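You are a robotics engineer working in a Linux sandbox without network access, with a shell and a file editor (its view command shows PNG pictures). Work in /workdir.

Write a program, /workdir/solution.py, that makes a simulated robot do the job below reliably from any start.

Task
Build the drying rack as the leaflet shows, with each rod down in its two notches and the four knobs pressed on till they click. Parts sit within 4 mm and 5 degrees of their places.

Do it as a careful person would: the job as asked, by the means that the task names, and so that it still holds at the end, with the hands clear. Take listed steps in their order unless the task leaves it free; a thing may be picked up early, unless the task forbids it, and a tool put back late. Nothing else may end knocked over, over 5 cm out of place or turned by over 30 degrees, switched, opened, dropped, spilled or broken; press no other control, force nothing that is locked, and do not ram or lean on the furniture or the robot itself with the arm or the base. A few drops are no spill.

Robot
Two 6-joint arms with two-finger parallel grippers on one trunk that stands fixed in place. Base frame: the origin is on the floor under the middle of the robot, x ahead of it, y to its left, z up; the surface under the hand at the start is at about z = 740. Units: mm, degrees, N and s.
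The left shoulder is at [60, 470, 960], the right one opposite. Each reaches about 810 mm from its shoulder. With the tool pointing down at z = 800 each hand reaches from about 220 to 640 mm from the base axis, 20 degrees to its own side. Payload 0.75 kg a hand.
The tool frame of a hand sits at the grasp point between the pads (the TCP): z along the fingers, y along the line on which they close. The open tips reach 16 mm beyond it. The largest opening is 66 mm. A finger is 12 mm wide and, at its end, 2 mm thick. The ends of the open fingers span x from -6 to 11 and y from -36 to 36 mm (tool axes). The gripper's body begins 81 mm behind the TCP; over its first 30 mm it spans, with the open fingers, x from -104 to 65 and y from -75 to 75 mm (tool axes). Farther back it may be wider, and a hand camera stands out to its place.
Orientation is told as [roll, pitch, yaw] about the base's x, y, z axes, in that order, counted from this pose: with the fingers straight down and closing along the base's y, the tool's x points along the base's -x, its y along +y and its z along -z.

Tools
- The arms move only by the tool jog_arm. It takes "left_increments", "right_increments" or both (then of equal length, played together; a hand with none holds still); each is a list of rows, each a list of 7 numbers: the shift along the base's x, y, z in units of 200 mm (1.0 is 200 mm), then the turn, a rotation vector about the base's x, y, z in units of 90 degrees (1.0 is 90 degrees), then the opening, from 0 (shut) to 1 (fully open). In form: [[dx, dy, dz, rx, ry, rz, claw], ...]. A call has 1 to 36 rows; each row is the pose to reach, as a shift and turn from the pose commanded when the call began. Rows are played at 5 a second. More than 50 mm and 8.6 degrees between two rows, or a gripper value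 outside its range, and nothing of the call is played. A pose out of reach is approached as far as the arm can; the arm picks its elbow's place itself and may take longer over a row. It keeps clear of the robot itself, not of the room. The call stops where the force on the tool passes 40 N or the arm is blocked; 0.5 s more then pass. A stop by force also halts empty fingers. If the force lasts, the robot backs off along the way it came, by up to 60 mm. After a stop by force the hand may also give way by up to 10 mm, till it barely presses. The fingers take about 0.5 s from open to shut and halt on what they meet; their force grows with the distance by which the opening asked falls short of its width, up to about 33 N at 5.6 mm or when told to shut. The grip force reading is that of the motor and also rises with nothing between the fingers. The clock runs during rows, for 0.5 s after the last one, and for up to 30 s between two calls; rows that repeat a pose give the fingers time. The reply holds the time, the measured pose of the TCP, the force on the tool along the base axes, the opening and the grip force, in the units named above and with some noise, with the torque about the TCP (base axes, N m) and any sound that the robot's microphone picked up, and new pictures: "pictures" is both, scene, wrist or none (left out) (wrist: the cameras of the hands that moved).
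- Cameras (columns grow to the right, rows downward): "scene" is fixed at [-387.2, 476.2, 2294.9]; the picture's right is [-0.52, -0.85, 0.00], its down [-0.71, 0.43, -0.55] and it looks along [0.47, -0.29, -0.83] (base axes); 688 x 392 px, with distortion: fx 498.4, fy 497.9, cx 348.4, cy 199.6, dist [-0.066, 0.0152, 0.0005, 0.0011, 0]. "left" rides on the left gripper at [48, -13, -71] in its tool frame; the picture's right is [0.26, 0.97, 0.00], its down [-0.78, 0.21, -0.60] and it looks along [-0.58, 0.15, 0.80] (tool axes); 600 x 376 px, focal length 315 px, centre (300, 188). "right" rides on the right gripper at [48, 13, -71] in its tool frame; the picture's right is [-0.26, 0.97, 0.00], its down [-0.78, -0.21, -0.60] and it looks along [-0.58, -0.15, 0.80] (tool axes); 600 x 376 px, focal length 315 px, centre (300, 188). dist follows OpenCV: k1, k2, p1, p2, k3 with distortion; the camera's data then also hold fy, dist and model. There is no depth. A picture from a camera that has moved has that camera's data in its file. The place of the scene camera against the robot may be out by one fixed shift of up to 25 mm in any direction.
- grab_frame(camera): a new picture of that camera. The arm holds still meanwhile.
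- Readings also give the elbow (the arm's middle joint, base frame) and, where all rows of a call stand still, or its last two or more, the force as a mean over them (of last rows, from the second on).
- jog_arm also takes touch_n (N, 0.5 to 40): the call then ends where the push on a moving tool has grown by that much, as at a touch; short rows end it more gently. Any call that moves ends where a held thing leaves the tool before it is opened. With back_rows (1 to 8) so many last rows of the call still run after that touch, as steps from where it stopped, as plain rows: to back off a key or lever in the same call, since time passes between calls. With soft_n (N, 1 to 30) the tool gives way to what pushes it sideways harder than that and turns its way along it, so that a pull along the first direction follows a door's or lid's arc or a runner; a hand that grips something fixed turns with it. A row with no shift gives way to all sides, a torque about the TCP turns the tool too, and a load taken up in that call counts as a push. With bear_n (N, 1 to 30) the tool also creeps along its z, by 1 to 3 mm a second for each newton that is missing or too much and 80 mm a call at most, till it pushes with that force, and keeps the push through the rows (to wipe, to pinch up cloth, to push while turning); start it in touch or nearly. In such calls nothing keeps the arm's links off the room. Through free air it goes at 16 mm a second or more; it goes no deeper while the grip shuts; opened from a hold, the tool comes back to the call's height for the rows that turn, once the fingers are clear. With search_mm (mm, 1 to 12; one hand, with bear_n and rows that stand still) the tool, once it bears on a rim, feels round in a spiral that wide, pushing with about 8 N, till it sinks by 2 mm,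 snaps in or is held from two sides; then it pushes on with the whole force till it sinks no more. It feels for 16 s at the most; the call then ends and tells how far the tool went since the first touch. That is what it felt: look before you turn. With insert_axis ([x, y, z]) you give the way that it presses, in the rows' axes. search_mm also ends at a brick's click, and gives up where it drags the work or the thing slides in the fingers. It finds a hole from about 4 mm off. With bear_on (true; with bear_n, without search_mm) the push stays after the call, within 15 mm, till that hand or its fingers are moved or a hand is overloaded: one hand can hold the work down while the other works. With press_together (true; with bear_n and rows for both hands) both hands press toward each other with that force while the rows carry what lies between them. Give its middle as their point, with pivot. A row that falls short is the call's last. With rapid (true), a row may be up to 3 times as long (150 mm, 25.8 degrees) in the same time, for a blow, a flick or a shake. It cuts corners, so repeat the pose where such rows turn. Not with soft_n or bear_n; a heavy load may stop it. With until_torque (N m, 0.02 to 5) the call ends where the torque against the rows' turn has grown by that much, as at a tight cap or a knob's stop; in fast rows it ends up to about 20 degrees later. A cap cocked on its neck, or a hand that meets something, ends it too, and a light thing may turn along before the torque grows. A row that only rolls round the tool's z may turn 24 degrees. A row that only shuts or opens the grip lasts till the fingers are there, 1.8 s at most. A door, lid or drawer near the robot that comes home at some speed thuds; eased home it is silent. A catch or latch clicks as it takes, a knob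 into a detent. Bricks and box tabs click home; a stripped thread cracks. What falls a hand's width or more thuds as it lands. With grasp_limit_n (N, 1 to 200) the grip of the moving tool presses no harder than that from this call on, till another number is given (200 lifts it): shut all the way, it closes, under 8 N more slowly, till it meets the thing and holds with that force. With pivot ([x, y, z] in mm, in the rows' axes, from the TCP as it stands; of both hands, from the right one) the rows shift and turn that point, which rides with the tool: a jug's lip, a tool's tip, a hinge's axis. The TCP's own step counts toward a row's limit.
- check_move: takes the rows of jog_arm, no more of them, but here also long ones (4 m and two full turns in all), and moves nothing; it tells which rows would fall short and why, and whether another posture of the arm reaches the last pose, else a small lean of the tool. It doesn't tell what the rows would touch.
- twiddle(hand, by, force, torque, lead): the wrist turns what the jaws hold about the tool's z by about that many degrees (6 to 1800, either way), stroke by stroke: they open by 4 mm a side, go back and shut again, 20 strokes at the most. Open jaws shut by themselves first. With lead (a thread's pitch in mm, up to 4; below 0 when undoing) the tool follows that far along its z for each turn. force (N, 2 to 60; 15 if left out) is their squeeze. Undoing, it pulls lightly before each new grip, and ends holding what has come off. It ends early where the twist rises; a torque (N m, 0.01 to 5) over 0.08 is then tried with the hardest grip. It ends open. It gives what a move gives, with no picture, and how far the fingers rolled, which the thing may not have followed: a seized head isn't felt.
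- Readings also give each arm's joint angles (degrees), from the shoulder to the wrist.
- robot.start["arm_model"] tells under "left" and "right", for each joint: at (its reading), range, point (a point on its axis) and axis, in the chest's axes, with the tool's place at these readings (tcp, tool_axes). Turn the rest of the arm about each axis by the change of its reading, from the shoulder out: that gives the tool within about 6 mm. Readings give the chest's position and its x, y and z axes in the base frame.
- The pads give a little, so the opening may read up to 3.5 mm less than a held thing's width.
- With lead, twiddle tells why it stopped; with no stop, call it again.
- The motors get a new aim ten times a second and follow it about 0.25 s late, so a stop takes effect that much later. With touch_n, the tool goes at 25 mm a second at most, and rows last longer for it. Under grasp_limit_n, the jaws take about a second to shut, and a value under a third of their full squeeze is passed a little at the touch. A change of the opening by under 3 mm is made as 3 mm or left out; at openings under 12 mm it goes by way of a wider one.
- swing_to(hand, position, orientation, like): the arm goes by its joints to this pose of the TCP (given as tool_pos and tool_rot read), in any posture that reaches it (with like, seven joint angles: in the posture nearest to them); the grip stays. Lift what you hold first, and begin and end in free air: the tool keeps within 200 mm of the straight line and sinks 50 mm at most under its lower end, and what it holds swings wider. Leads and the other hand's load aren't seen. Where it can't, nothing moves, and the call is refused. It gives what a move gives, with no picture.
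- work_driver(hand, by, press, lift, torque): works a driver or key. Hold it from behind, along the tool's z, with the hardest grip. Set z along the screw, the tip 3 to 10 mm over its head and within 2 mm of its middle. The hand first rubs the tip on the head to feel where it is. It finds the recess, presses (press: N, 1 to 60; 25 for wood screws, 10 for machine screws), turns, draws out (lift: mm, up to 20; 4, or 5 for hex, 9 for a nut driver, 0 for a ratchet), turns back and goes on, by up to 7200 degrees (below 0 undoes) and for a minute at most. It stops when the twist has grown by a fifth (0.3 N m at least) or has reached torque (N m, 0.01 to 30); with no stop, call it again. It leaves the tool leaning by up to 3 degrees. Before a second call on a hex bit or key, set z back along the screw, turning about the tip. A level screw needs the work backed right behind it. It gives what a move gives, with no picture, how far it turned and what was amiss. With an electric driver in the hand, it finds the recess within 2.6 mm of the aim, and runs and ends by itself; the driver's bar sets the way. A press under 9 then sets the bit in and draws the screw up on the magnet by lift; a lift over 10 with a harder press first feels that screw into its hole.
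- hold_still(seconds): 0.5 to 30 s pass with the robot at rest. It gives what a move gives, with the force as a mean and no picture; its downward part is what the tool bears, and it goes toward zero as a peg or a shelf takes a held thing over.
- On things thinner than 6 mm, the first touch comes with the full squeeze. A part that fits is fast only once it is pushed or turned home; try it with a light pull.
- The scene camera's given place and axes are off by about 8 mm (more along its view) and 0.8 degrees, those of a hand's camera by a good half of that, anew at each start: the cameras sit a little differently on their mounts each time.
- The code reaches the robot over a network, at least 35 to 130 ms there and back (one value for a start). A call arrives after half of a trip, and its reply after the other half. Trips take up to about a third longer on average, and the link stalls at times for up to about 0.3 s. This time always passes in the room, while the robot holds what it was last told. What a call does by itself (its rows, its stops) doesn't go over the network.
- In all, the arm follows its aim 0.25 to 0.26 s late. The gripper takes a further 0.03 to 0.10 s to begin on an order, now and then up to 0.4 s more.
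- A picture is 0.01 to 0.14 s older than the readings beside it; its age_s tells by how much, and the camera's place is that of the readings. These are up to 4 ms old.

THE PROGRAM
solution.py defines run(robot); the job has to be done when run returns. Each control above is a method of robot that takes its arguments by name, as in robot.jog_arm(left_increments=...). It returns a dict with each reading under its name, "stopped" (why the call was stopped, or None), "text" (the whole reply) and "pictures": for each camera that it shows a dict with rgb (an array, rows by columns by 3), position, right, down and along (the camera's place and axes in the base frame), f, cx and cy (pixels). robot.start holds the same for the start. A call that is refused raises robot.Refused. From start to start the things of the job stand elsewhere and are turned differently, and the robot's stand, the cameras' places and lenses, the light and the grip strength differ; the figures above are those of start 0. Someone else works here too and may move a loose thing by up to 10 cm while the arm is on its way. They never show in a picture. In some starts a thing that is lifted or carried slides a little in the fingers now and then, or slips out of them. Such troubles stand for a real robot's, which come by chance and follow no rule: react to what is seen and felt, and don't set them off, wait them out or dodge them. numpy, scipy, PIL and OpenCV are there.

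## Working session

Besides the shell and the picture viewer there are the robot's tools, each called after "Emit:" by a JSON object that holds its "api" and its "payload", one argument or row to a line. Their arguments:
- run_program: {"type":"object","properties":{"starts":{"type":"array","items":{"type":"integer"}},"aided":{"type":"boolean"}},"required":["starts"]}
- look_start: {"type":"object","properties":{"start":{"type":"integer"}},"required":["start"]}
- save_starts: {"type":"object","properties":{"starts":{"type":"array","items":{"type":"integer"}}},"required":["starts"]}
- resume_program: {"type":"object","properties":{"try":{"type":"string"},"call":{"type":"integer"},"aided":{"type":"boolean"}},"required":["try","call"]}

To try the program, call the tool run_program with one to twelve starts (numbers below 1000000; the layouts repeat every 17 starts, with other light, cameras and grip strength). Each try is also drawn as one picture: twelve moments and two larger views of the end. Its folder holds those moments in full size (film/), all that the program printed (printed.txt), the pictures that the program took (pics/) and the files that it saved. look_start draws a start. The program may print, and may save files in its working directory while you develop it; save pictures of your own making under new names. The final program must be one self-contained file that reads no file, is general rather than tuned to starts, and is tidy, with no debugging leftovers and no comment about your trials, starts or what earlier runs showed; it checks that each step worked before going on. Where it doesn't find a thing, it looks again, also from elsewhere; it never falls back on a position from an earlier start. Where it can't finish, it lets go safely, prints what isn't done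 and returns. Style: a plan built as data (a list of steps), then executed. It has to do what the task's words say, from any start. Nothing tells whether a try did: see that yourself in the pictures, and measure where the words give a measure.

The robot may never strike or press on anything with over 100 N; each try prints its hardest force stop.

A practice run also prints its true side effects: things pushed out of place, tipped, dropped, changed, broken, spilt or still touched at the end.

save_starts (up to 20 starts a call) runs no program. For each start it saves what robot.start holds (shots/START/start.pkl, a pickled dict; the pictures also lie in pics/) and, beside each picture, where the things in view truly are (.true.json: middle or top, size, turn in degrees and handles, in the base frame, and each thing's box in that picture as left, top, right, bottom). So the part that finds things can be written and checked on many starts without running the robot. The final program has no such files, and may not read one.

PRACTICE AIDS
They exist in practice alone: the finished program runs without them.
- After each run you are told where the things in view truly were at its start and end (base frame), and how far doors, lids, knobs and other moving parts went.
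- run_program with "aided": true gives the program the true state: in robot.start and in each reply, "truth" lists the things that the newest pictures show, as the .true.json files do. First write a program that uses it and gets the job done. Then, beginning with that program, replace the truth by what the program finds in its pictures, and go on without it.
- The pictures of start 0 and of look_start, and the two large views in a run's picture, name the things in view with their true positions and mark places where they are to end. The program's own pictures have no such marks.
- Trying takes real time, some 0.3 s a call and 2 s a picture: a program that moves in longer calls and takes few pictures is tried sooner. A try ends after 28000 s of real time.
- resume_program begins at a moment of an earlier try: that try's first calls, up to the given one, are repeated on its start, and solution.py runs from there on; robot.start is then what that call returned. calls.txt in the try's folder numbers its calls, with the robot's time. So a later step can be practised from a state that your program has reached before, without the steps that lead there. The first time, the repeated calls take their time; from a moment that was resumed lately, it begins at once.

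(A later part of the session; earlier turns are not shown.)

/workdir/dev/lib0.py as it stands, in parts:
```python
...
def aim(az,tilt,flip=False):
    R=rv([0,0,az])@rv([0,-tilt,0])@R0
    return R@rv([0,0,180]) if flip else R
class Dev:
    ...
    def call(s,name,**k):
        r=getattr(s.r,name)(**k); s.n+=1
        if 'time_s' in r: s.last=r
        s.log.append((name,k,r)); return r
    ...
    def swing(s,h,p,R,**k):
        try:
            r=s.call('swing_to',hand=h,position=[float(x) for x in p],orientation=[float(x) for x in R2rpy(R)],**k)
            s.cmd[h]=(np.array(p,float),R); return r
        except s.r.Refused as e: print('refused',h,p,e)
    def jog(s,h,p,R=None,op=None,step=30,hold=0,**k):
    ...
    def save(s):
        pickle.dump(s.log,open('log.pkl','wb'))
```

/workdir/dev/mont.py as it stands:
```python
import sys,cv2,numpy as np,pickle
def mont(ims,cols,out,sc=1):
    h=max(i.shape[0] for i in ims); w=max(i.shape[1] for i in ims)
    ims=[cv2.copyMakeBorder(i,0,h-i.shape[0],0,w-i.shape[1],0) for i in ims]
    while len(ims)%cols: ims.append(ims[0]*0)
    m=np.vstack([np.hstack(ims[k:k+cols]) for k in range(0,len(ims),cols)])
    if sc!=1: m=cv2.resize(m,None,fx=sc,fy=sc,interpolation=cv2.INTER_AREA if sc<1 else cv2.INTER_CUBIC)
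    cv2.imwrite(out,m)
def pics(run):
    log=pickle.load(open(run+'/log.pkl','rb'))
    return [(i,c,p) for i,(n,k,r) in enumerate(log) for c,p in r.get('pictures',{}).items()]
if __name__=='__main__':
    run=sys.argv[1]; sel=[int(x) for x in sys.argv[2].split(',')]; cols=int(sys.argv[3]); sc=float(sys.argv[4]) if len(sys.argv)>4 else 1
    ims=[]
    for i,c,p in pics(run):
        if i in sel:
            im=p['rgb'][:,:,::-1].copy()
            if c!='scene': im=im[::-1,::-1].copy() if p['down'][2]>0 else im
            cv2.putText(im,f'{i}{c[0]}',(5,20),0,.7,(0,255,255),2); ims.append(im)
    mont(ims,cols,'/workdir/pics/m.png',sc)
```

View /workdir/pics/m.png

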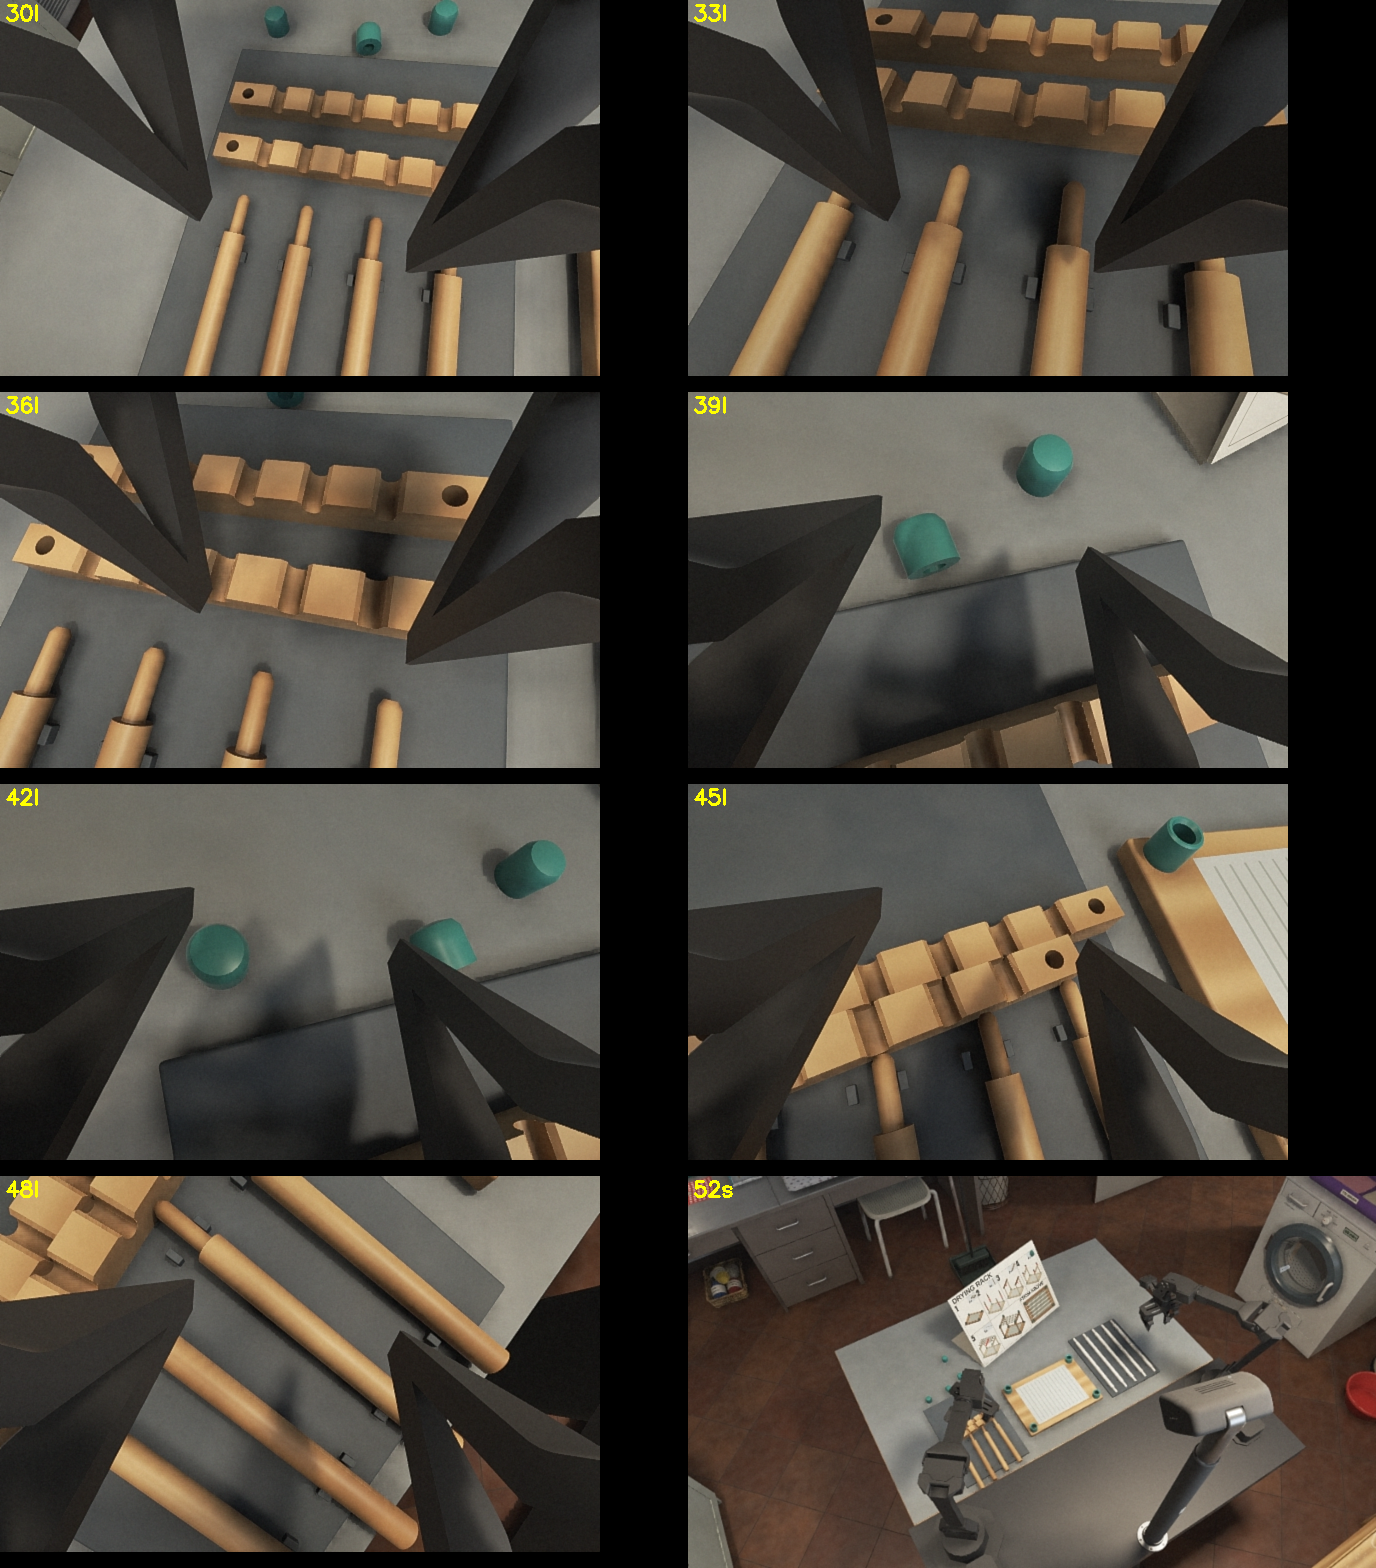

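```bash
cd /workdir; python3 - <<'E'
import sys; sys.path.insert(0,'dev')
from mont import *
P={i:p for i,c,p in pics('runs/004_start0') if i>0}
def crop(i,x0,y0,x1,y1,s):
    im=P[i]['rgb'][:,:,::-1]
    if P[i]['down'][2]>0: im=im[::-1,::-1]
    return cv2.resize(im[y0:y1,x0:x1],None,fx=s,fy=s,interpolation=cv2.INTER_CUBIC)
mont([crop(15,215,150,335,270,4),crop(18,240,190,360,310,4),crop(39,180,90,300,210,4),crop(33,220,150,340,270,4),crop(33,170,0,330,160,3),crop(24,190,200,310,320,4)],3,'pics/m.png')
for i in range(17):
    s=pickle.load(open(f'shots/{i}/start.pkl','rb'))
    print(i,[(c,p['f'],p['cx'],p['cy'],p.get('dist')) for c,p in s['pictures'].items() if c!='scene'],s['pictures']['scene']['f'])
E
```

```text
0 [('right', 315.3, 300.0, 188.0, None), ('left', 315.3, 300.0, 188.0, None)] 498.4
1 [('right', 315.3, 300.0, 188.0, None), ('left', 315.3, 300.0, 188.0, None)] 498.4
2 [('right', 315.3, 300.0, 188.0, None), ('left', 315.3, 300.0, 188.0, None)] 458.0
3 [('right', 315.3, 300.0, 188.0, None), ('left', 315.3, 300.0, 188.0, None)] 498.4
4 [('right', 315.3, 300.0, 188.0, None), ('left', 315.3, 300.0, 188.0, None)] 389.9
5 [('right', 315.3, 300.0, 188.0, None), ('left', 315.3, 300.0, 188.0, None)] 498.4
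6 [('right', 315.3, 300.0, 188.0, None), ('left', 315.3, 300.0, 188.0, None)] 498.4
7 [('right', 315.3, 300.0, 188.0, None), ('left', 315.3, 300.0, 188.0, None)] 426.7
8 [('right', 315.3, 300.0, 188.0, None), ('left', 315.3, 300.0, 188.0, None)] 467.2
9 [('right', 315.3, 300.0, 188.0, None), ('left', 315.3, 300.0, 188.0, None)] 487.2
10 [('right', 315.3, 300.0, 188.0, None), ('left', 315.3, 300.0, 188.0, None)] 498.4
11 [('right', 315.3, 300.0, 188.0, None), ('left', 315.3, 300.0, 188.0, None)] 407.7
12 [('right', 315.3, 300.0, 188.0, None), ('left', 315.3, 300.0, 188.0, None)] 498.4
13 [('right', 315.3, 300.0, 188.0, None), ('left', 315.3, 300.0, 188.0, None)] 498.4
14 [('right', 315.3, 300.0, 188.0, None), ('left', 315.3, 300.0, 188.0, None)] 498.4
15 [('right', 315.3, 300.0, 188.0, None), ('left', 315.3, 300.0, 188.0, None)] 383.6
16 [('right', 315.3, 300.0, 188.0, None), ('left', 315.3, 300.0, 188.0, None)] 472.4
```

View /workdir/pics/m.png

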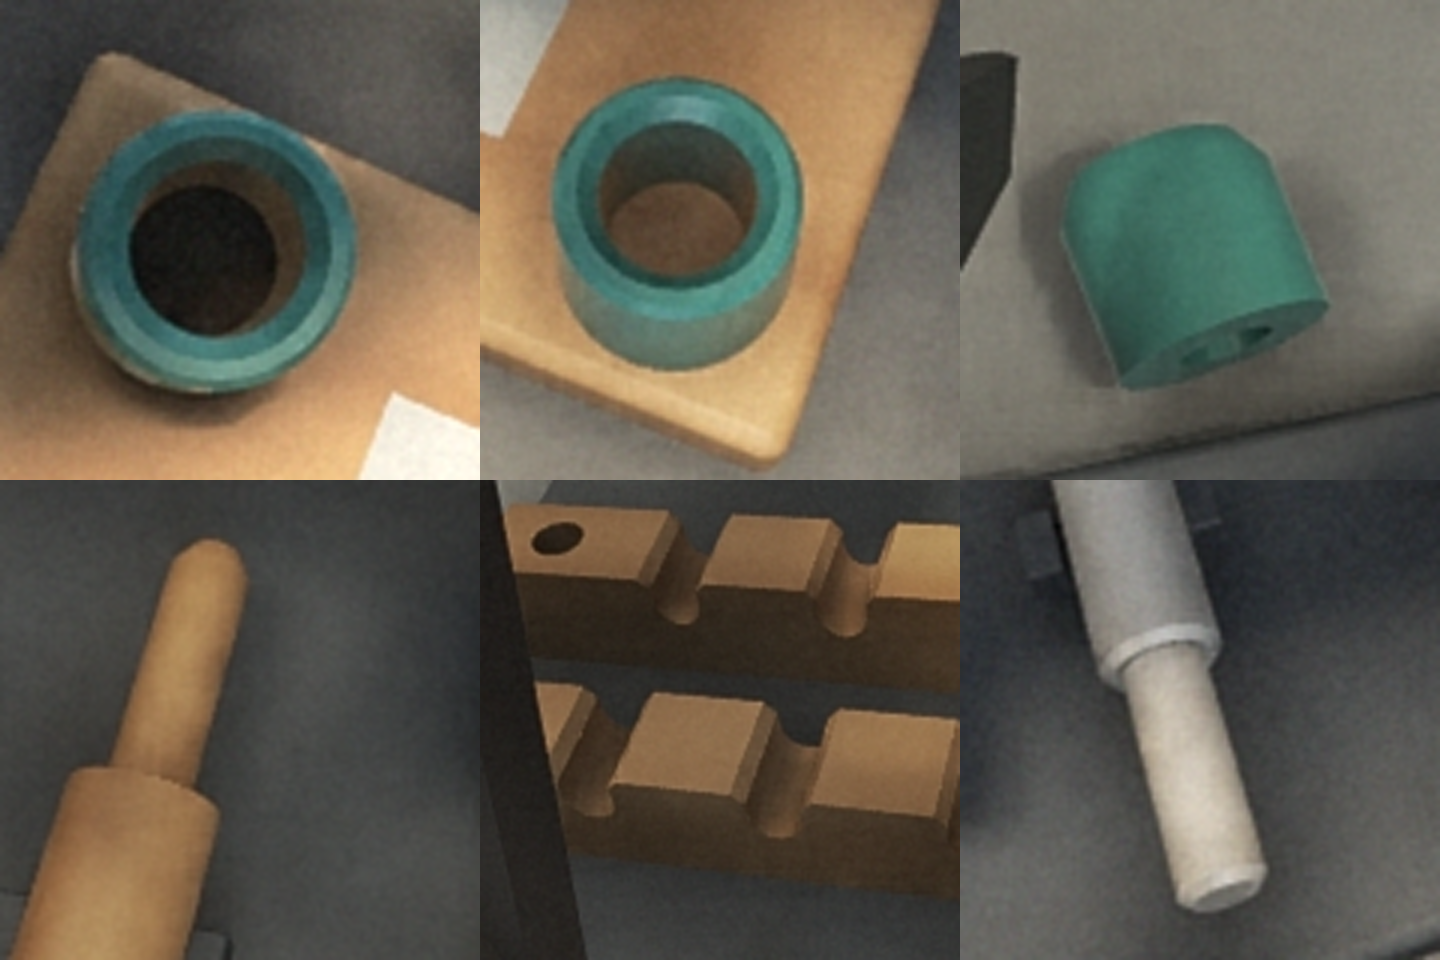

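```bash
cd /workdir/dev; cat > v0.py <<'E'
import numpy as np, cv2, pickle
from scipy.spatial.transform import Rotation as Rot
from scipy.optimize import least_squares
from scipy.ndimage import map_coordinates
def T_(R=np.eye(3),p=(0,0,0)):
    T=np.eye(4); T[:3,:3]=R; T[:3,3]=p; return T
def inv(T): return T_(T[:3,:3].T,-T[:3,:3].T@T[:3,3])
def rv(v): return Rot.from_rotvec(np.radians(v)).as_matrix()
def logR(R): return np.degrees(Rot.from_matrix(R).as_rotvec())
def ex(x): return T_(rv(x[3:6]),x[:3])
def lg(T): return np.r_[T[:3,3],logR(T[:3,:3])]
def ap(T,P): return P@T[:3,:3].T+T[:3,3]
def camT(p):
    R=np.c_[p['right'],p['down'],p['along']]; u,s,v=np.linalg.svd(R); return T_(u@v,p['position'])
F=315.3; C=np.array([299.5,187.5])
def proj(Pc): return Pc[:,:2]/Pc[:,2:]*F+C
def feats(rgb):
    f=rgb.astype(np.float32); R,G,B=f[...,0],f[...,1],f[...,2]
    return dict(wood=R-B,teal=G-R,white=B,dark=-(R+G+B)/3,grey=(R+G+B)/3)
def search(img,uv,n,reach):
    s=np.arange(-reach-2,reach+2.01,.5); t=np.c_[-n[:,1],n[:,0]]
    pr=0
    for k in(-1,0,1):
        q=uv[:,None]+s[None,:,None]*n[:,None]+k*t[:,None]
        pr=pr+map_coordinates(img,[q[...,1],q[...,0]],order=1,mode='nearest')/3
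    g=(pr[:,:-4]+pr[:,1:-3]-pr[:,3:-1]-pr[:,4:])/2; s=s[2:-2]
    i=np.argmax(g[:,1:-1]*np.exp(-.5*(s[1:-1]/reach)**2),1)+1; r=np.arange(len(g))
    a,b,c=g[r,i-1],g[r,i],g[r,i+1]
    ok=(b>=a)&(b>=c)
    return s[i]+.25*(a-c)/np.minimum(a-2*b+c,-1e-6),b*ok
def seg(a,b,o,n):
    a,b=np.array(a,float),np.array(b,float); t=(np.arange(n)+.5)/n
    return a+t[:,None]*(b-a),np.tile((b-a)/np.linalg.norm(b-a),(n,1)),np.tile(np.array(o,float),(n,1))
def circ(c,r,ph,sg=1):
    e=np.c_[np.cos(ph),np.sin(ph),0*ph]
    return np.array(c)+r*e,np.c_[-e[:,1],e[:,0],0*ph],sg*e
def gen(c,r0,z0,r1,z1,eye,n):
    e=eye-c; k=(r1-r0)/(z1-z0); a=np.arccos(np.clip((r0+k*(e[2]-z0))/np.hypot(e[0],e[1]),-1,1)); out=[]
    for s in(-1,1):
        ph=np.arctan2(e[1],e[0])+s*a; u=np.array([np.cos(ph),np.sin(ph),0])
        out.append(seg(c+u*r0+[0,0,z0],c+u*r1+[0,0,z1],u,n))
    return out
def finger_mask(rgb):
    g=cv2.GaussianBlur(rgb.astype(np.float32),(0,0),1.5)
    m=((g.max(2)<62)&(g.max(2)-g.min(2)<14)).astype(np.uint8)
    m=cv2.morphologyEx(m,cv2.MORPH_OPEN,np.ones((7,7)))
    return cv2.dilate(m,np.ones((9,9)))
def fit(rgbs,model,x0,prior,reaches=(25,14,8,5,3,2,2),draw=None,usemask=True,minstr=10):
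    """model(x,k)-> list of (Pc,Dc,Oc,feat) in camera k"""
    Fs=[feats(r) for r in rgbs]; Ms=[finger_mask(r) if usemask else np.zeros(r.shape[:2]) for r in rgbs]; x=x0.copy()
    for reach in reaches:
        obs=[]
        for k in range(len(rgbs)):
            o=[]
            for P,D,O,f in model(x,k):
                uv=proj(P); t=proj(P+.01*D)-uv; t/=np.linalg.norm(t,axis=1)[:,None]+1e-12
                n=np.c_[-t[:,1],t[:,0]]; n*=np.sign(((proj(P+.01*O)-uv)*n).sum(1))[:,None]
                d,st=search(Fs[k][f],uv,n,reach); q=uv+d[:,None]*n
                ok=(P[:,2]>10)&(q[:,0]>3)&(q[:,0]<596)&(q[:,1]>3)&(q[:,1]<372)&(st>minstr)
                qi=np.clip(q.astype(int),0,[599,375]); ok&=Ms[k][qi[:,1],qi[:,0]]==0
                o.append((ok,q,n))
            obs.append(o)
        def res(x):
            r=[(((proj(m[0])-q)*n).sum(1))[ok] for k in range(len(rgbs)) for m,(ok,q,n) in zip(model(x,k),obs[k])]
            r=np.concatenate(r); s=max(reach/6,.4)
            return np.r_[np.sign(r)*np.sqrt(np.log1p((r/s)**2)),(x-x0)/prior]
        sol=least_squares(res,x,x_scale=np.minimum(prior,1),max_nfev=8); x=sol.x
    r=res(x)[:-len(x)]; print('n',len(r),'med',np.median(abs(r))*.4)
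    sd=np.sqrt(np.diag(np.linalg.inv(sol.jac.T@sol.jac)))
    if draw:
        from mont import mont
        ims=[]
        for k in range(len(rgbs)):
            im=cv2.resize(rgbs[k][:,:,::-1],None,fx=2,fy=2,interpolation=cv2.INTER_CUBIC)
            for m,(ok,q,n) in zip(model(x,k),obs[k]):
                for u,o,e in zip(proj(m[0]),ok,((proj(m[0])-q)*n).sum(1)):
                    if abs(u).max()<2000: cv2.circle(im,tuple(np.round((u*2+.5)*4).astype(int)),5,((0,255,0) if abs(e)<.7 else (0,0,255)) if o else (255,0,0),-1,shift=2)
            ims.append(im)
        mont(ims,2,draw,.6)
    return x,sd
E
cat > g1.py <<'E'
from v0 import *
from mont import pics
P={(i,c):p for i,c,p in pics('/workdir/runs/004_start0')}
S=lambda i:pickle.load(open(f'/workdir/shots/{i}/start.pkl','rb'))['pictures']['right']
views=[(P[0,'right'],(397,-33,0)),(P[12,'right'],(397,-33,0)),(P[15,'right'],(397,-33,0)),(P[18,'right'],(397,-33,0)),(S(1),(495,4,1)),(S(7),(370,-90,1))]
# socket blobs for a first guess
names='sx sy tx ty zb ro ri'.split(); g0=np.array([88,130,85,110,18,14,8.7])
T0=[]
for p,b in views:
    B=T_(rv([0,0,b[2]]),(b[0],b[1],740)); T=inv(camT(p))@B
    f=feats(p['rgb'])['teal']; m=(cv2.GaussianBlur(f,(0,0),1.5)>18).astype(np.uint8)
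    n,l,st,ce=cv2.connectedComponentsWithStats(m); ce=ce[1:][st[1:,4]>120]
    So=np.array([[a*88,c*130,32] for a in(-1,1) for c in(-1,1)],float)
    uv=proj(ap(T,So)); D=np.linalg.norm(uv[:,None]-ce[None],axis=2); ok=D.min(1)<55
    x=least_squares(lambda x:np.r_[(proj(ap(ex(x)@T,So))-ce[D.argmin(1)])[ok].ravel()/3,x/[6,6,6,3,3,3]],np.zeros(6)).x
    print(ok,x.round(1)); T0.append(ex(x)@T)
def model(x,k):
    sx,sy,tx,ty,zb,ro,ri=x[:7]; T=ex(x[7+6*k:13+6*k])@T0[k]; eye=inv(T)[:3,3]; L=[]; e0=inv(T0[k])[:3,3]
    for s in(-1,1):
        L.append((*seg((s*tx,-ty,zb),(s*tx,ty,zb),(s,0,0),30),'white')); L.append((*seg((-tx,s*ty,zb),(tx,s*ty,zb),(0,s,0),25),'white'))
        z=0.5 if s*e0[0]>108 else zb-.5
        L.append((*seg((s*108,-110,z),(s*108,110,z),(s,0,0),30),'wood'))
        z=0.5 if s*e0[1]>150 else zb-.5
        L.append((*seg((-70,s*150,z),(70,s*150,z),(0,s,0),25),'wood'))
        for t in(-1,1):
            c=np.array([s*sx,t*sy,0]); a=np.arctan2(e0[1]-t*130,e0[0]-s*88)
            L.append((*circ(c+[0,0,39.3],ro,a+np.pi+np.linspace(-1.3,1.3,12)),'teal'))
            L.append((*circ(c+[0,0,zb],ro,a+np.linspace(-1.2,1.2,10)),'teal'))
            L+=[(*g,'teal') for g in gen(c,ro,zb,ro,39,eye,3)]
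            L.append((*circ(c+[0,0,38],ri,a+np.linspace(-1.3,1.3,8),-1),'teal'))
    return [(ap(T,a),b@T[:3,:3].T,c@T[:3,:3].T,f) for a,b,c,f in L]
x0=np.r_[g0,np.zeros(6*len(views))]; pr=np.r_[np.full(7,5.),np.tile([8,8,8,3,3,3],len(views))]
x,sd=fit([v[0]['rgb'] for v in views],model,x0,pr,draw='/workdir/pics/m.png')
for n,a,b in zip(names,x,sd): print(n,round(a,2),round(b,2))
for k,(p,b) in enumerate(views):
    B=T_(rv([0,0,b[2]]),(b[0],b[1],740)); Tc=B@inv(ex(x[7+6*k:13+6*k])@T0[k]); Tr=camT(p)
    print(k,(Tc[:3,3]-Tr[:3,3]).round(1),logR(Tc[:3,:3]@Tr[:3,:3].T).round(2))
E
time python3 g1.py
```

```text
[ True False  True  True] [ 0.3 -0.2 -0.2 -0.9  0.9 -5.9]
[ True False  True False] [ 2.3  0.6 -4.1 -1.1  3.1 -3.3]
[ True False False False] [ 5.4 -1.  -0.6  0.6  2.9  0.2]
[ True False  True False] [-3.   1.   3.4  1.2  1.1 -3.9]
[ True  True  True False] [-0.5 -0.6 -0.2 -1.6 -0.8 -1.3]
[ True False  True  True] [-0.1  1.  -5.8 -0.6 -1.1  0.1]
n 999 med 0.10515832697115156
sx 90.54 0.07
sy 130.57 0.05
tx 85.71 0.05
ty 105.7 0.04
zb 18.28 0.16
ro 12.97 0.04
ri 8.08 0.06
0 [-6.2  2.5  2.2] [ 2.05 -0.4  -4.46]
1 [-0.9  0.8  5. ] [ 2.93  0.91 -4.25]
2 [-6.5  2.3  1.1] [ 2.97  1.7  -3.85]
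3 [-6.   4.8 -2.9] [ 0.61 -1.51 -4.91]
4 [-2.   0.8  4.5] [ 1.59  1.43 -0.4 ]
5 [ 4.3 -4.6 -2.8] [1.43 0.77 0.63]
real	0m17.202s
user	0m22.126s
sys	0m0.232s
```

View /workdir/pics/m.png

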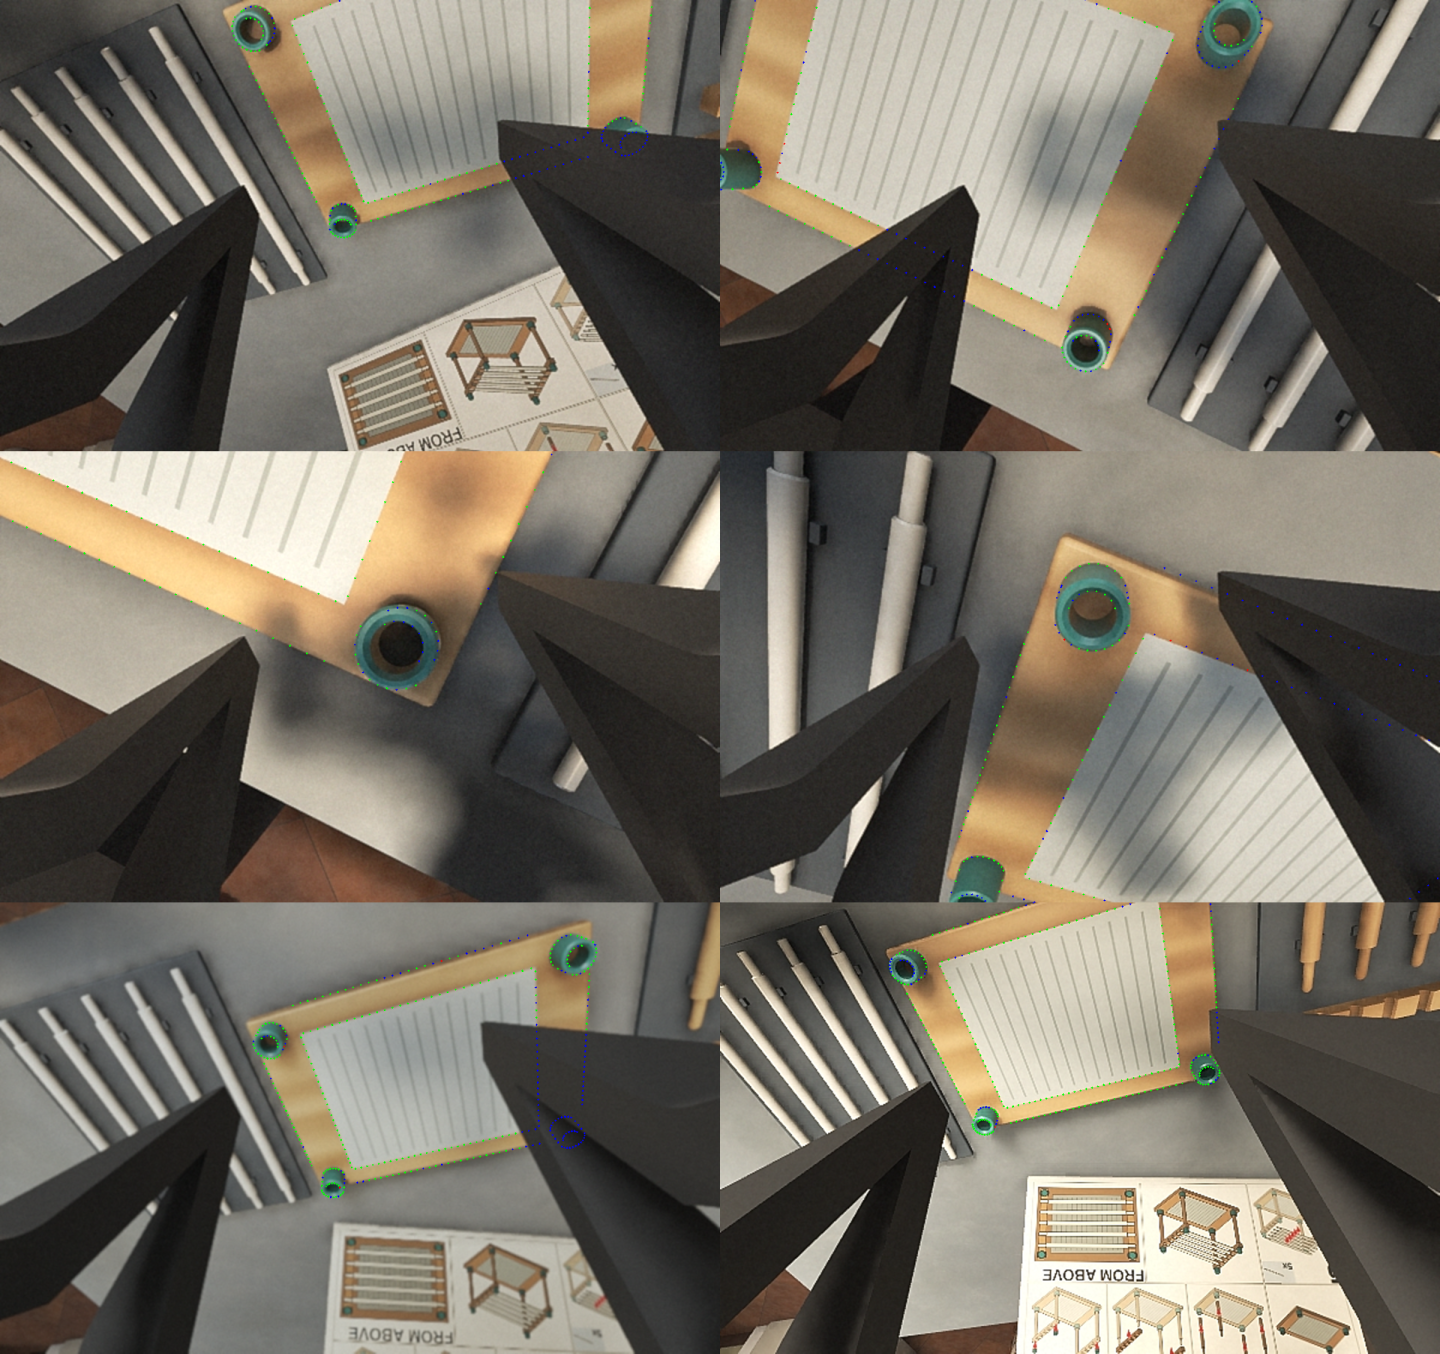

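```bash
cd /workdir/dev; cat > g2.py <<'E'
from v0 import *
from mont import pics,mont
P={(i,c):p for i,c,p in pics('/workdir/runs/004_start0')}
views=[P[0,'left'],P[30,'left'],P[33,'left'],P[36,'left']]
names='R rt Lt rtip Ltip rh pitch wtop hole cham wn'.split(); g0=np.array([8,4.5,34,2.5,4,5,30,6.5,90,2,4.3]); ng=len(g0)
T0=[inv(camT(p)) for p in views]
A=np.array([[0,0,1],[0,1,0],[-1,0,0.]])
def model(x,k):
    R,rt,Lt,rtip,Ltip,rh,pitch,wtop,hole,cham,wn=x[:ng]; Tw=ex(x[ng+6*k:ng+6+6*k])@T0[k]; out=[]
    for y in(199,249,299,349):
        T=Tw@T_(A,(355-95,y,756)); eye=inv(T)[:3,3]; e0=inv(T0[k]@T_(A,(355-95,y,756)))[:3,3]; c=np.zeros(3)
        L=gen(c,R,2,R,188-Lt,eye,20)+gen(c,rt,196-Lt,rt,189-Ltip,eye,6)+gen(c,rt,190-Ltip,rtip,190,eye,2)
        a=np.arctan2(e0[1],e0[0]); o=np.array([0,0,1.])
        p,d,_=circ(c+[0,0,190],rtip,a+(0 if e0[2]<190 else np.pi)+np.linspace(-.7,.7,3)); L.append((p,d,0*d+o))
        p,d,_=circ(c+[0,0,190-Lt],R,a+(0 if e0[2]<156 else np.pi)+np.array([-1.2,-1,1,1.2])); L.append((p,d,0*d+o))
        out+=[(ap(T,a),b@T[:3,:3].T,c@T[:3,:3].T,'wood') for a,b,c in L]
    for xx in(485,533):
        T=Tw@T_(p=(xx,275,748)); L=[]
        L.append((*seg((-10,-100,0),(-10,100,0),(-1,0,0),25),'wood'))
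        for y in(-1.5,-.5,.5,1.5):
            L.append((*seg((10,y*30-6,20),(10,y*30+6,20),(1,0,0),4),'wood'))
            L.append((*seg((-10,y*30-6,20),(-10,y*30+6,20),(-1,0,0),4),'grey'))
        for y in range(-2,3):
            for s in(-1,1):
                if s*(y*30+275-inv(T0[k])[1,3])<0: L.append((*seg((-8,y*pitch+s*wtop,20),(8,y*pitch+s*wtop,20),(0,-s,0),4),'grey'))
        for s in(-1,1):
            L.append((*circ((0,s*hole,20),rh,np.linspace(0,6.28,12,endpoint=False),-1),'grey'))
            L.append((*seg((-8,s*104,20),(8,s*104,20),(0,s,0),4),'wood'))
        out+=[(ap(T,a),b@T[:3,:3].T,c@T[:3,:3].T,f) for a,b,c,f in L]
    return out
x0=np.r_[g0,np.zeros(6*len(views))]; pr=np.r_[np.full(ng,1.5),np.tile([8,8,8,3,3,3],len(views))]
x,sd=fit([v['rgb'] for v in views],model,x0,pr,reaches=(20,14,10,8,5,3,2,2),draw='/workdir/pics/m.png',usemask=False)
for n,a,b in zip(names,x,sd): print(n,round(a,2),round(b,2))
for k,p in enumerate(views):
    Tc=inv(ex(x[ng+6*k:ng+6+6*k])@T0[k]); Tr=camT(p)
    print(k,(Tc[:3,3]-Tr[:3,3]).round(1),logR(Tc[:3,:3]@Tr[:3,:3].T).round(2))
# rectified near side face and top face of near rail
ims=[]
for k in(2,3):
    T=ex(x[ng+6*k:ng+6+6*k])@T0[k]
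    y,z=np.meshgrid(np.arange(50,-50,-.08),np.arange(24,-2,-.08))
    uv=proj(ap(T,np.c_[0*y.ravel()+(475 if k==2 else 523),y.ravel()+(275 if k==2 else 235),z.ravel()+748])).astype(np.float32).reshape(*y.shape,2)
    im=cv2.remap(views[k]['rgb'][:,:,::-1],uv[...,0],uv[...,1],cv2.INTER_CUBIC); im=np.clip(im*1.8,0,255).astype(np.uint8)
    for zz in range(0,21,5): im[int((24-zz)/.08),::6]=255
    for yy in range(-45,50,5): im[::6,int((50-yy)/.08)]=255
    ims.append(im)
mont(ims,1,'/workdir/pics/a.png')
E
time python3 g2.py
```

```text
n 998 med 0.1271328332664726
R 7.88 0.02
rt 4.38 0.02
Lt 29.84 0.07
rtip 2.6 0.08
Ltip 2.93 0.15
rh 4.89 0.04
pitch 31.43 0.03
wtop 5.39 0.05
hole 89.81 0.06
cham 2.0 1.5
wn 4.3 1.5
0 [-1.2 -2.5 -0.7] [ 2.41 -1.79 -0.48]
1 [-3.1 -2.5 -0.1] [ 2.66 -1.19 -1.98]
2 [-3.2 -2.6 -0.1] [ 2.33 -1.04 -2.66]
3 [-3.9 -3.7 -0.6] [ 2.74 -1.25 -2.  ]
real	0m25.064s
user	0m31.167s
sys	0m0.096s
```

View /workdir/pics/m.png

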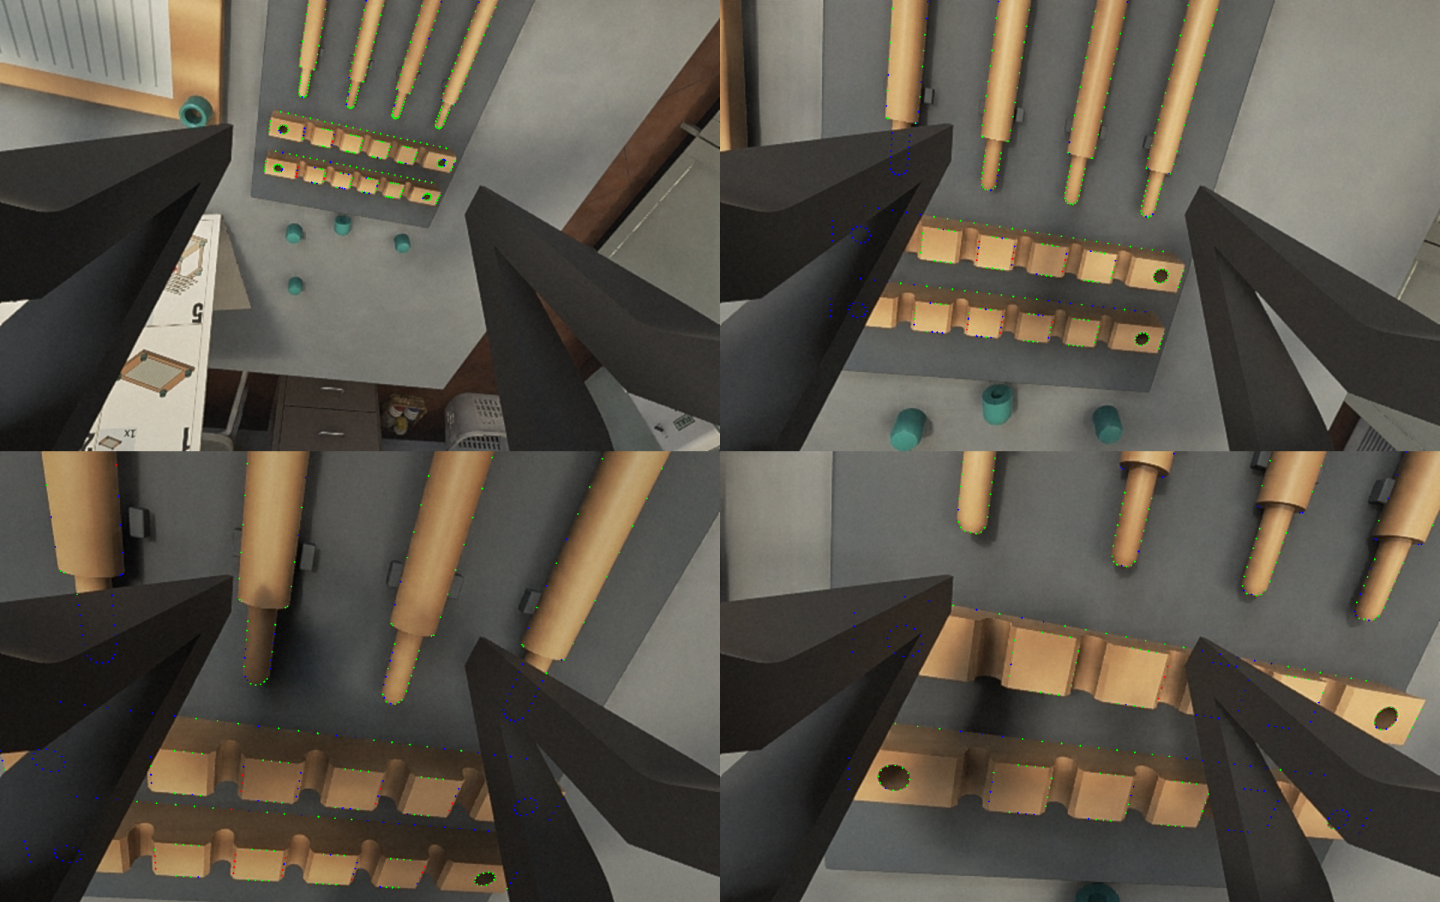

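View /workdir/pics/a.png

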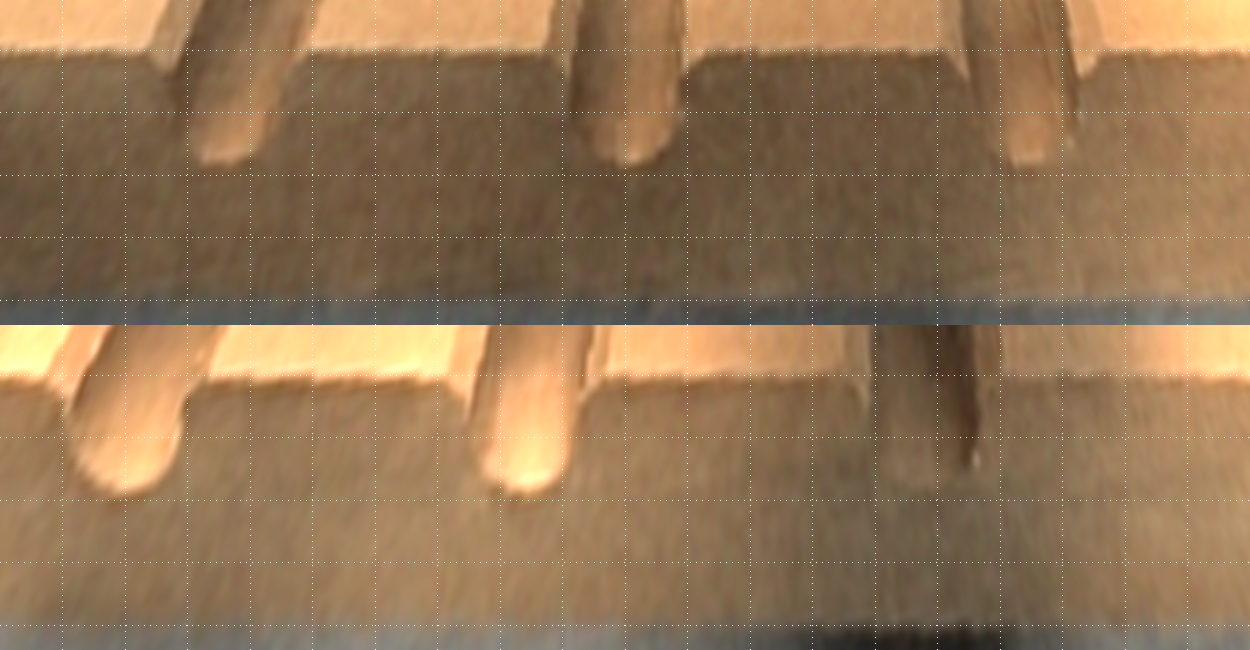

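```bash
cd /workdir/dev; cat > g3.py <<'E'
from v0 import *
from mont import pics,mont
P={(i,c):p for i,c,p in pics('/workdir/runs/004_start0')}
views=[P[0,'right'],P[21,'right'],P[24,'right'],P[18,'right'],P[12,'right']]
names='R rt Lt'.split(); g0=np.array([6,4,22.]); ng=len(g0)
corr={0:([-6.2,2.5,2.2],[2.05,-.4,-4.46]),1:([-6,4,0],[1.5,-1,-4.6]),2:([-6,4,0],[2,0,-4.6]),3:([-6,4.8,-2.9],[.61,-1.51,-4.91]),4:([-.9,.8,5],[2.93,.91,-4.25])}
T0=[inv(T_(rv(corr[k][1])@camT(p)[:3,:3],camT(p)[:3,3]+corr[k][0])) for k,p in enumerate(views)]
A=np.array([[0,0,1],[0,1,0],[-1,0,0.]])
def model(x,k):
    R,rt,Lt=x[:ng]; Tw=ex(x[ng+6*k:ng+6+6*k])@T0[k]; out=[]
    for y in(-238,-282,-326,-370,-414):
        T=Tw@T_(A,(425,y,754)); eye=inv(T)[:3,3]; e0=inv(T0[k]@T_(A,(425,y,754)))[:3,3]; c=np.zeros(3)
        L=gen(c,R,-115,R,115,eye,24)
        for s in(-1,1):
            L+=gen(c,rt,s*126,rt,s*140,eye,4)
            a=np.arctan2(e0[1],e0[0]); o=np.array([0,0,s*1.])
            p,d,_=circ(c+[0,0,s*142],rt-.6,a+(0 if s*e0[2]<142 else np.pi)+np.linspace(-.7,.7,4)); L.append((p,d,0*d+o))
            p,d,_=circ(c+[0,0,s*(142-Lt)],R-.6,a+(0 if s*e0[2]<120 else np.pi)+np.array([-1.2,-1,1,1.2])); L.append((p,d,0*d+o))
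        out+=[(ap(T,a),b@T[:3,:3].T,c@T[:3,:3].T,'grey') for a,b,c in L]
    return out
x0=np.r_[g0,np.zeros(6*len(views))]; pr=np.r_[np.full(ng,1.5),np.tile([4,4,4,2,2,2],len(views))]
x,sd=fit([v['rgb'] for v in views],model,x0,pr,reaches=(14,10,8,5,3,2,2),draw='/workdir/pics/m.png',usemask=False,minstr=20)
for n,a,b in zip(names,x,sd): print(n,round(a,2),round(b,2))
ims=[]
for k,y0 in((2,-282),(2,-326),(3,-238)):
    T=ex(x[ng+6*k:ng+6+6*k])@T0[k]
    xx,y=np.meshgrid(np.arange(278,328,.1),np.arange(-10,10,.1))
    uv=proj(ap(T,np.c_[xx.ravel(),y.ravel()+y0,0*y.ravel()+754])).astype(np.float32).reshape(*y.shape,2)
    im=cv2.remap(views[k]['rgb'][:,:,::-1],uv[...,0],uv[...,1],cv2.INTER_CUBIC)
    for a in range(283,328,5): im[::6,int((a-278)/.1)]=(0,0,255)
    ims.append(im)
mont(ims,3,'/workdir/pics/a.png')
E
time python3 g3.py
cat > e2.py <<'E'
def run(robot):
    d=Dev(robot)
    for h,p,R in [('left',[400,150,950],aim(-45,40,True)),('right',[400,-200,950],aim(0,0))]:
        p=np.array(p,float)
        d.swing(h,p,R); d.call('hold_still',seconds=1)
        for ax in range(3):
            for a in list(range(0,16,2))+list(range(16,-16,-2))+list(range(-16,1,2)):
                e=np.zeros(3); e[ax]=a
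                d.jog(h,p+e); d.log[-1][1]['cmd']=(h,p+e,R)
        # dither test
        for k in range(8):
            tgt=p+np.random.RandomState(k).uniform(-5,5,3)
            d0=tgt-d.cmd[h][0]; rows=[]
            v=np.array([1,-1,1.])/1.7
            for i,a in enumerate([14,-12,10,-8,6,-4,2,0]):
                rows+=[[*((d0+a*v)/200),0,0,0,1.]]*2
            d.call('jog_arm',**{h+'_increments':[[float(x) for x in r] for r in rows]},pictures='none'); d.cmd[h]=(tgt,R); d.log[-1][1]['cmd']=(h,tgt,R)
        d.swing(h,[350,300 if h=='left' else -300,1050],aim(0,0))
    d.save()
E
cat lib0.py e2.py > ../solution.py
```

```text
n 757 med 0.10687730530444715
R 6.02 0.01
rt 4.0 0.02
Lt 22.95 0.1
real	0m20.160s
user	0m25.327s
sys	0m0.123s
```

View /workdir/pics/a.png

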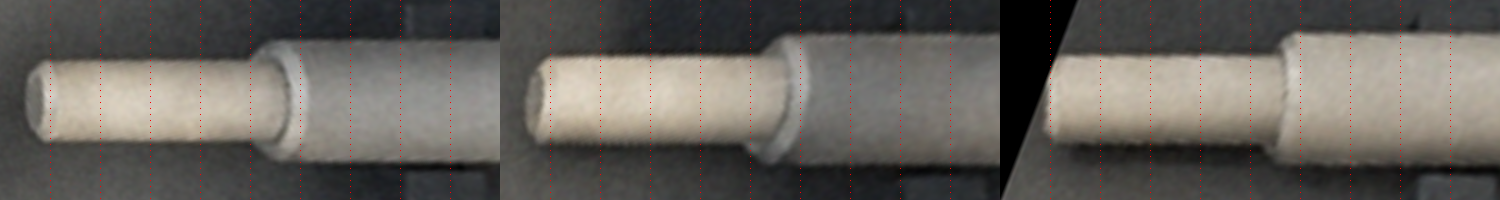

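Emit:
{"api": "run_program", "payload": {
  "starts": [0]
}}

```text
start 0: the program ran to its end; ended at 234 s after 220 calls; force stops 0; side effects: none; picture: runs/005_start0/film.png
truly, at the start (base frame, mm): rack base middle [397.0, -33.0, 760.0], turned -90.0 degrees; rack post middle [355.0, 349.0, 756.0], turned -90.0 degrees; rack post middle [355.0, 299.0, 756.0], turned -90.0 degrees; rack post middle [355.0, 249.0, 756.0], turned -90.0 degrees; rack post middle [355.0, 199.0, 756.0], turned -90.0 degrees; notched rail middle [485.0, 275.0, 758.0], turned 0.0 degrees; notched rail middle [533.0, 275.0, 758.0], turned 0.0 degrees; drying rod middle [425.0, -238.0, 754.0], turned -90.0 degrees; drying rod middle [425.0, -282.0, 754.0], turned -90.0 degrees; drying rod middle [425.0, -326.0, 754.0], turned -90.0 degrees; drying rod middle [425.0, -370.0, 754.0], turned -90.0 degrees; drying rod middle [425.0, -414.0, 754.0], turned -90.0 degrees; post knob middle [627.0, 367.0, 750.0], turned -128.0 degrees; post knob middle [613.0, 278.0, 751.0], turned -77.0 degrees; post knob middle [744.0, 233.0, 750.0], turned -59.0 degrees; post knob middle [641.0, 217.0, 750.0], turned 175.0 degrees
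truly, at the end (base frame, mm): rack base middle [397.0, -33.0, 760.0], turned -90.0 degrees; rack post middle [355.0, 349.0, 756.0], turned -90.0 degrees; rack post middle [355.0, 299.0, 756.0], turned -90.0 degrees; rack post middle [355.0, 249.0, 756.0], turned -90.0 degrees; rack post middle [355.0, 199.0, 756.0], turned -90.0 degrees; notched rail middle [485.0, 275.0, 758.0], turned 0.0 degrees; notched rail middle [533.0, 275.0, 758.0], turned 0.0 degrees; drying rod middle [425.0, -238.0, 754.0], turned -90.0 degrees; drying rod middle [425.0, -282.0, 754.0], turned -90.0 degrees; drying rod middle [425.0, -326.0, 754.0], turned -90.0 degrees; drying rod middle [425.0, -370.0, 754.0], turned -90.0 degrees; drying rod middle [425.0, -414.0, 754.0], turned -90.0 degrees; post knob middle [627.0, 367.0, 750.0], turned -128.0 degrees; post knob middle [613.0, 278.0, 751.0], turned -77.0 degrees; post knob middle [744.0, 233.0, 750.0], turned -59.0 degrees; post knob middle [641.0, 217.0, 750.0], turned 175.0 degrees
```

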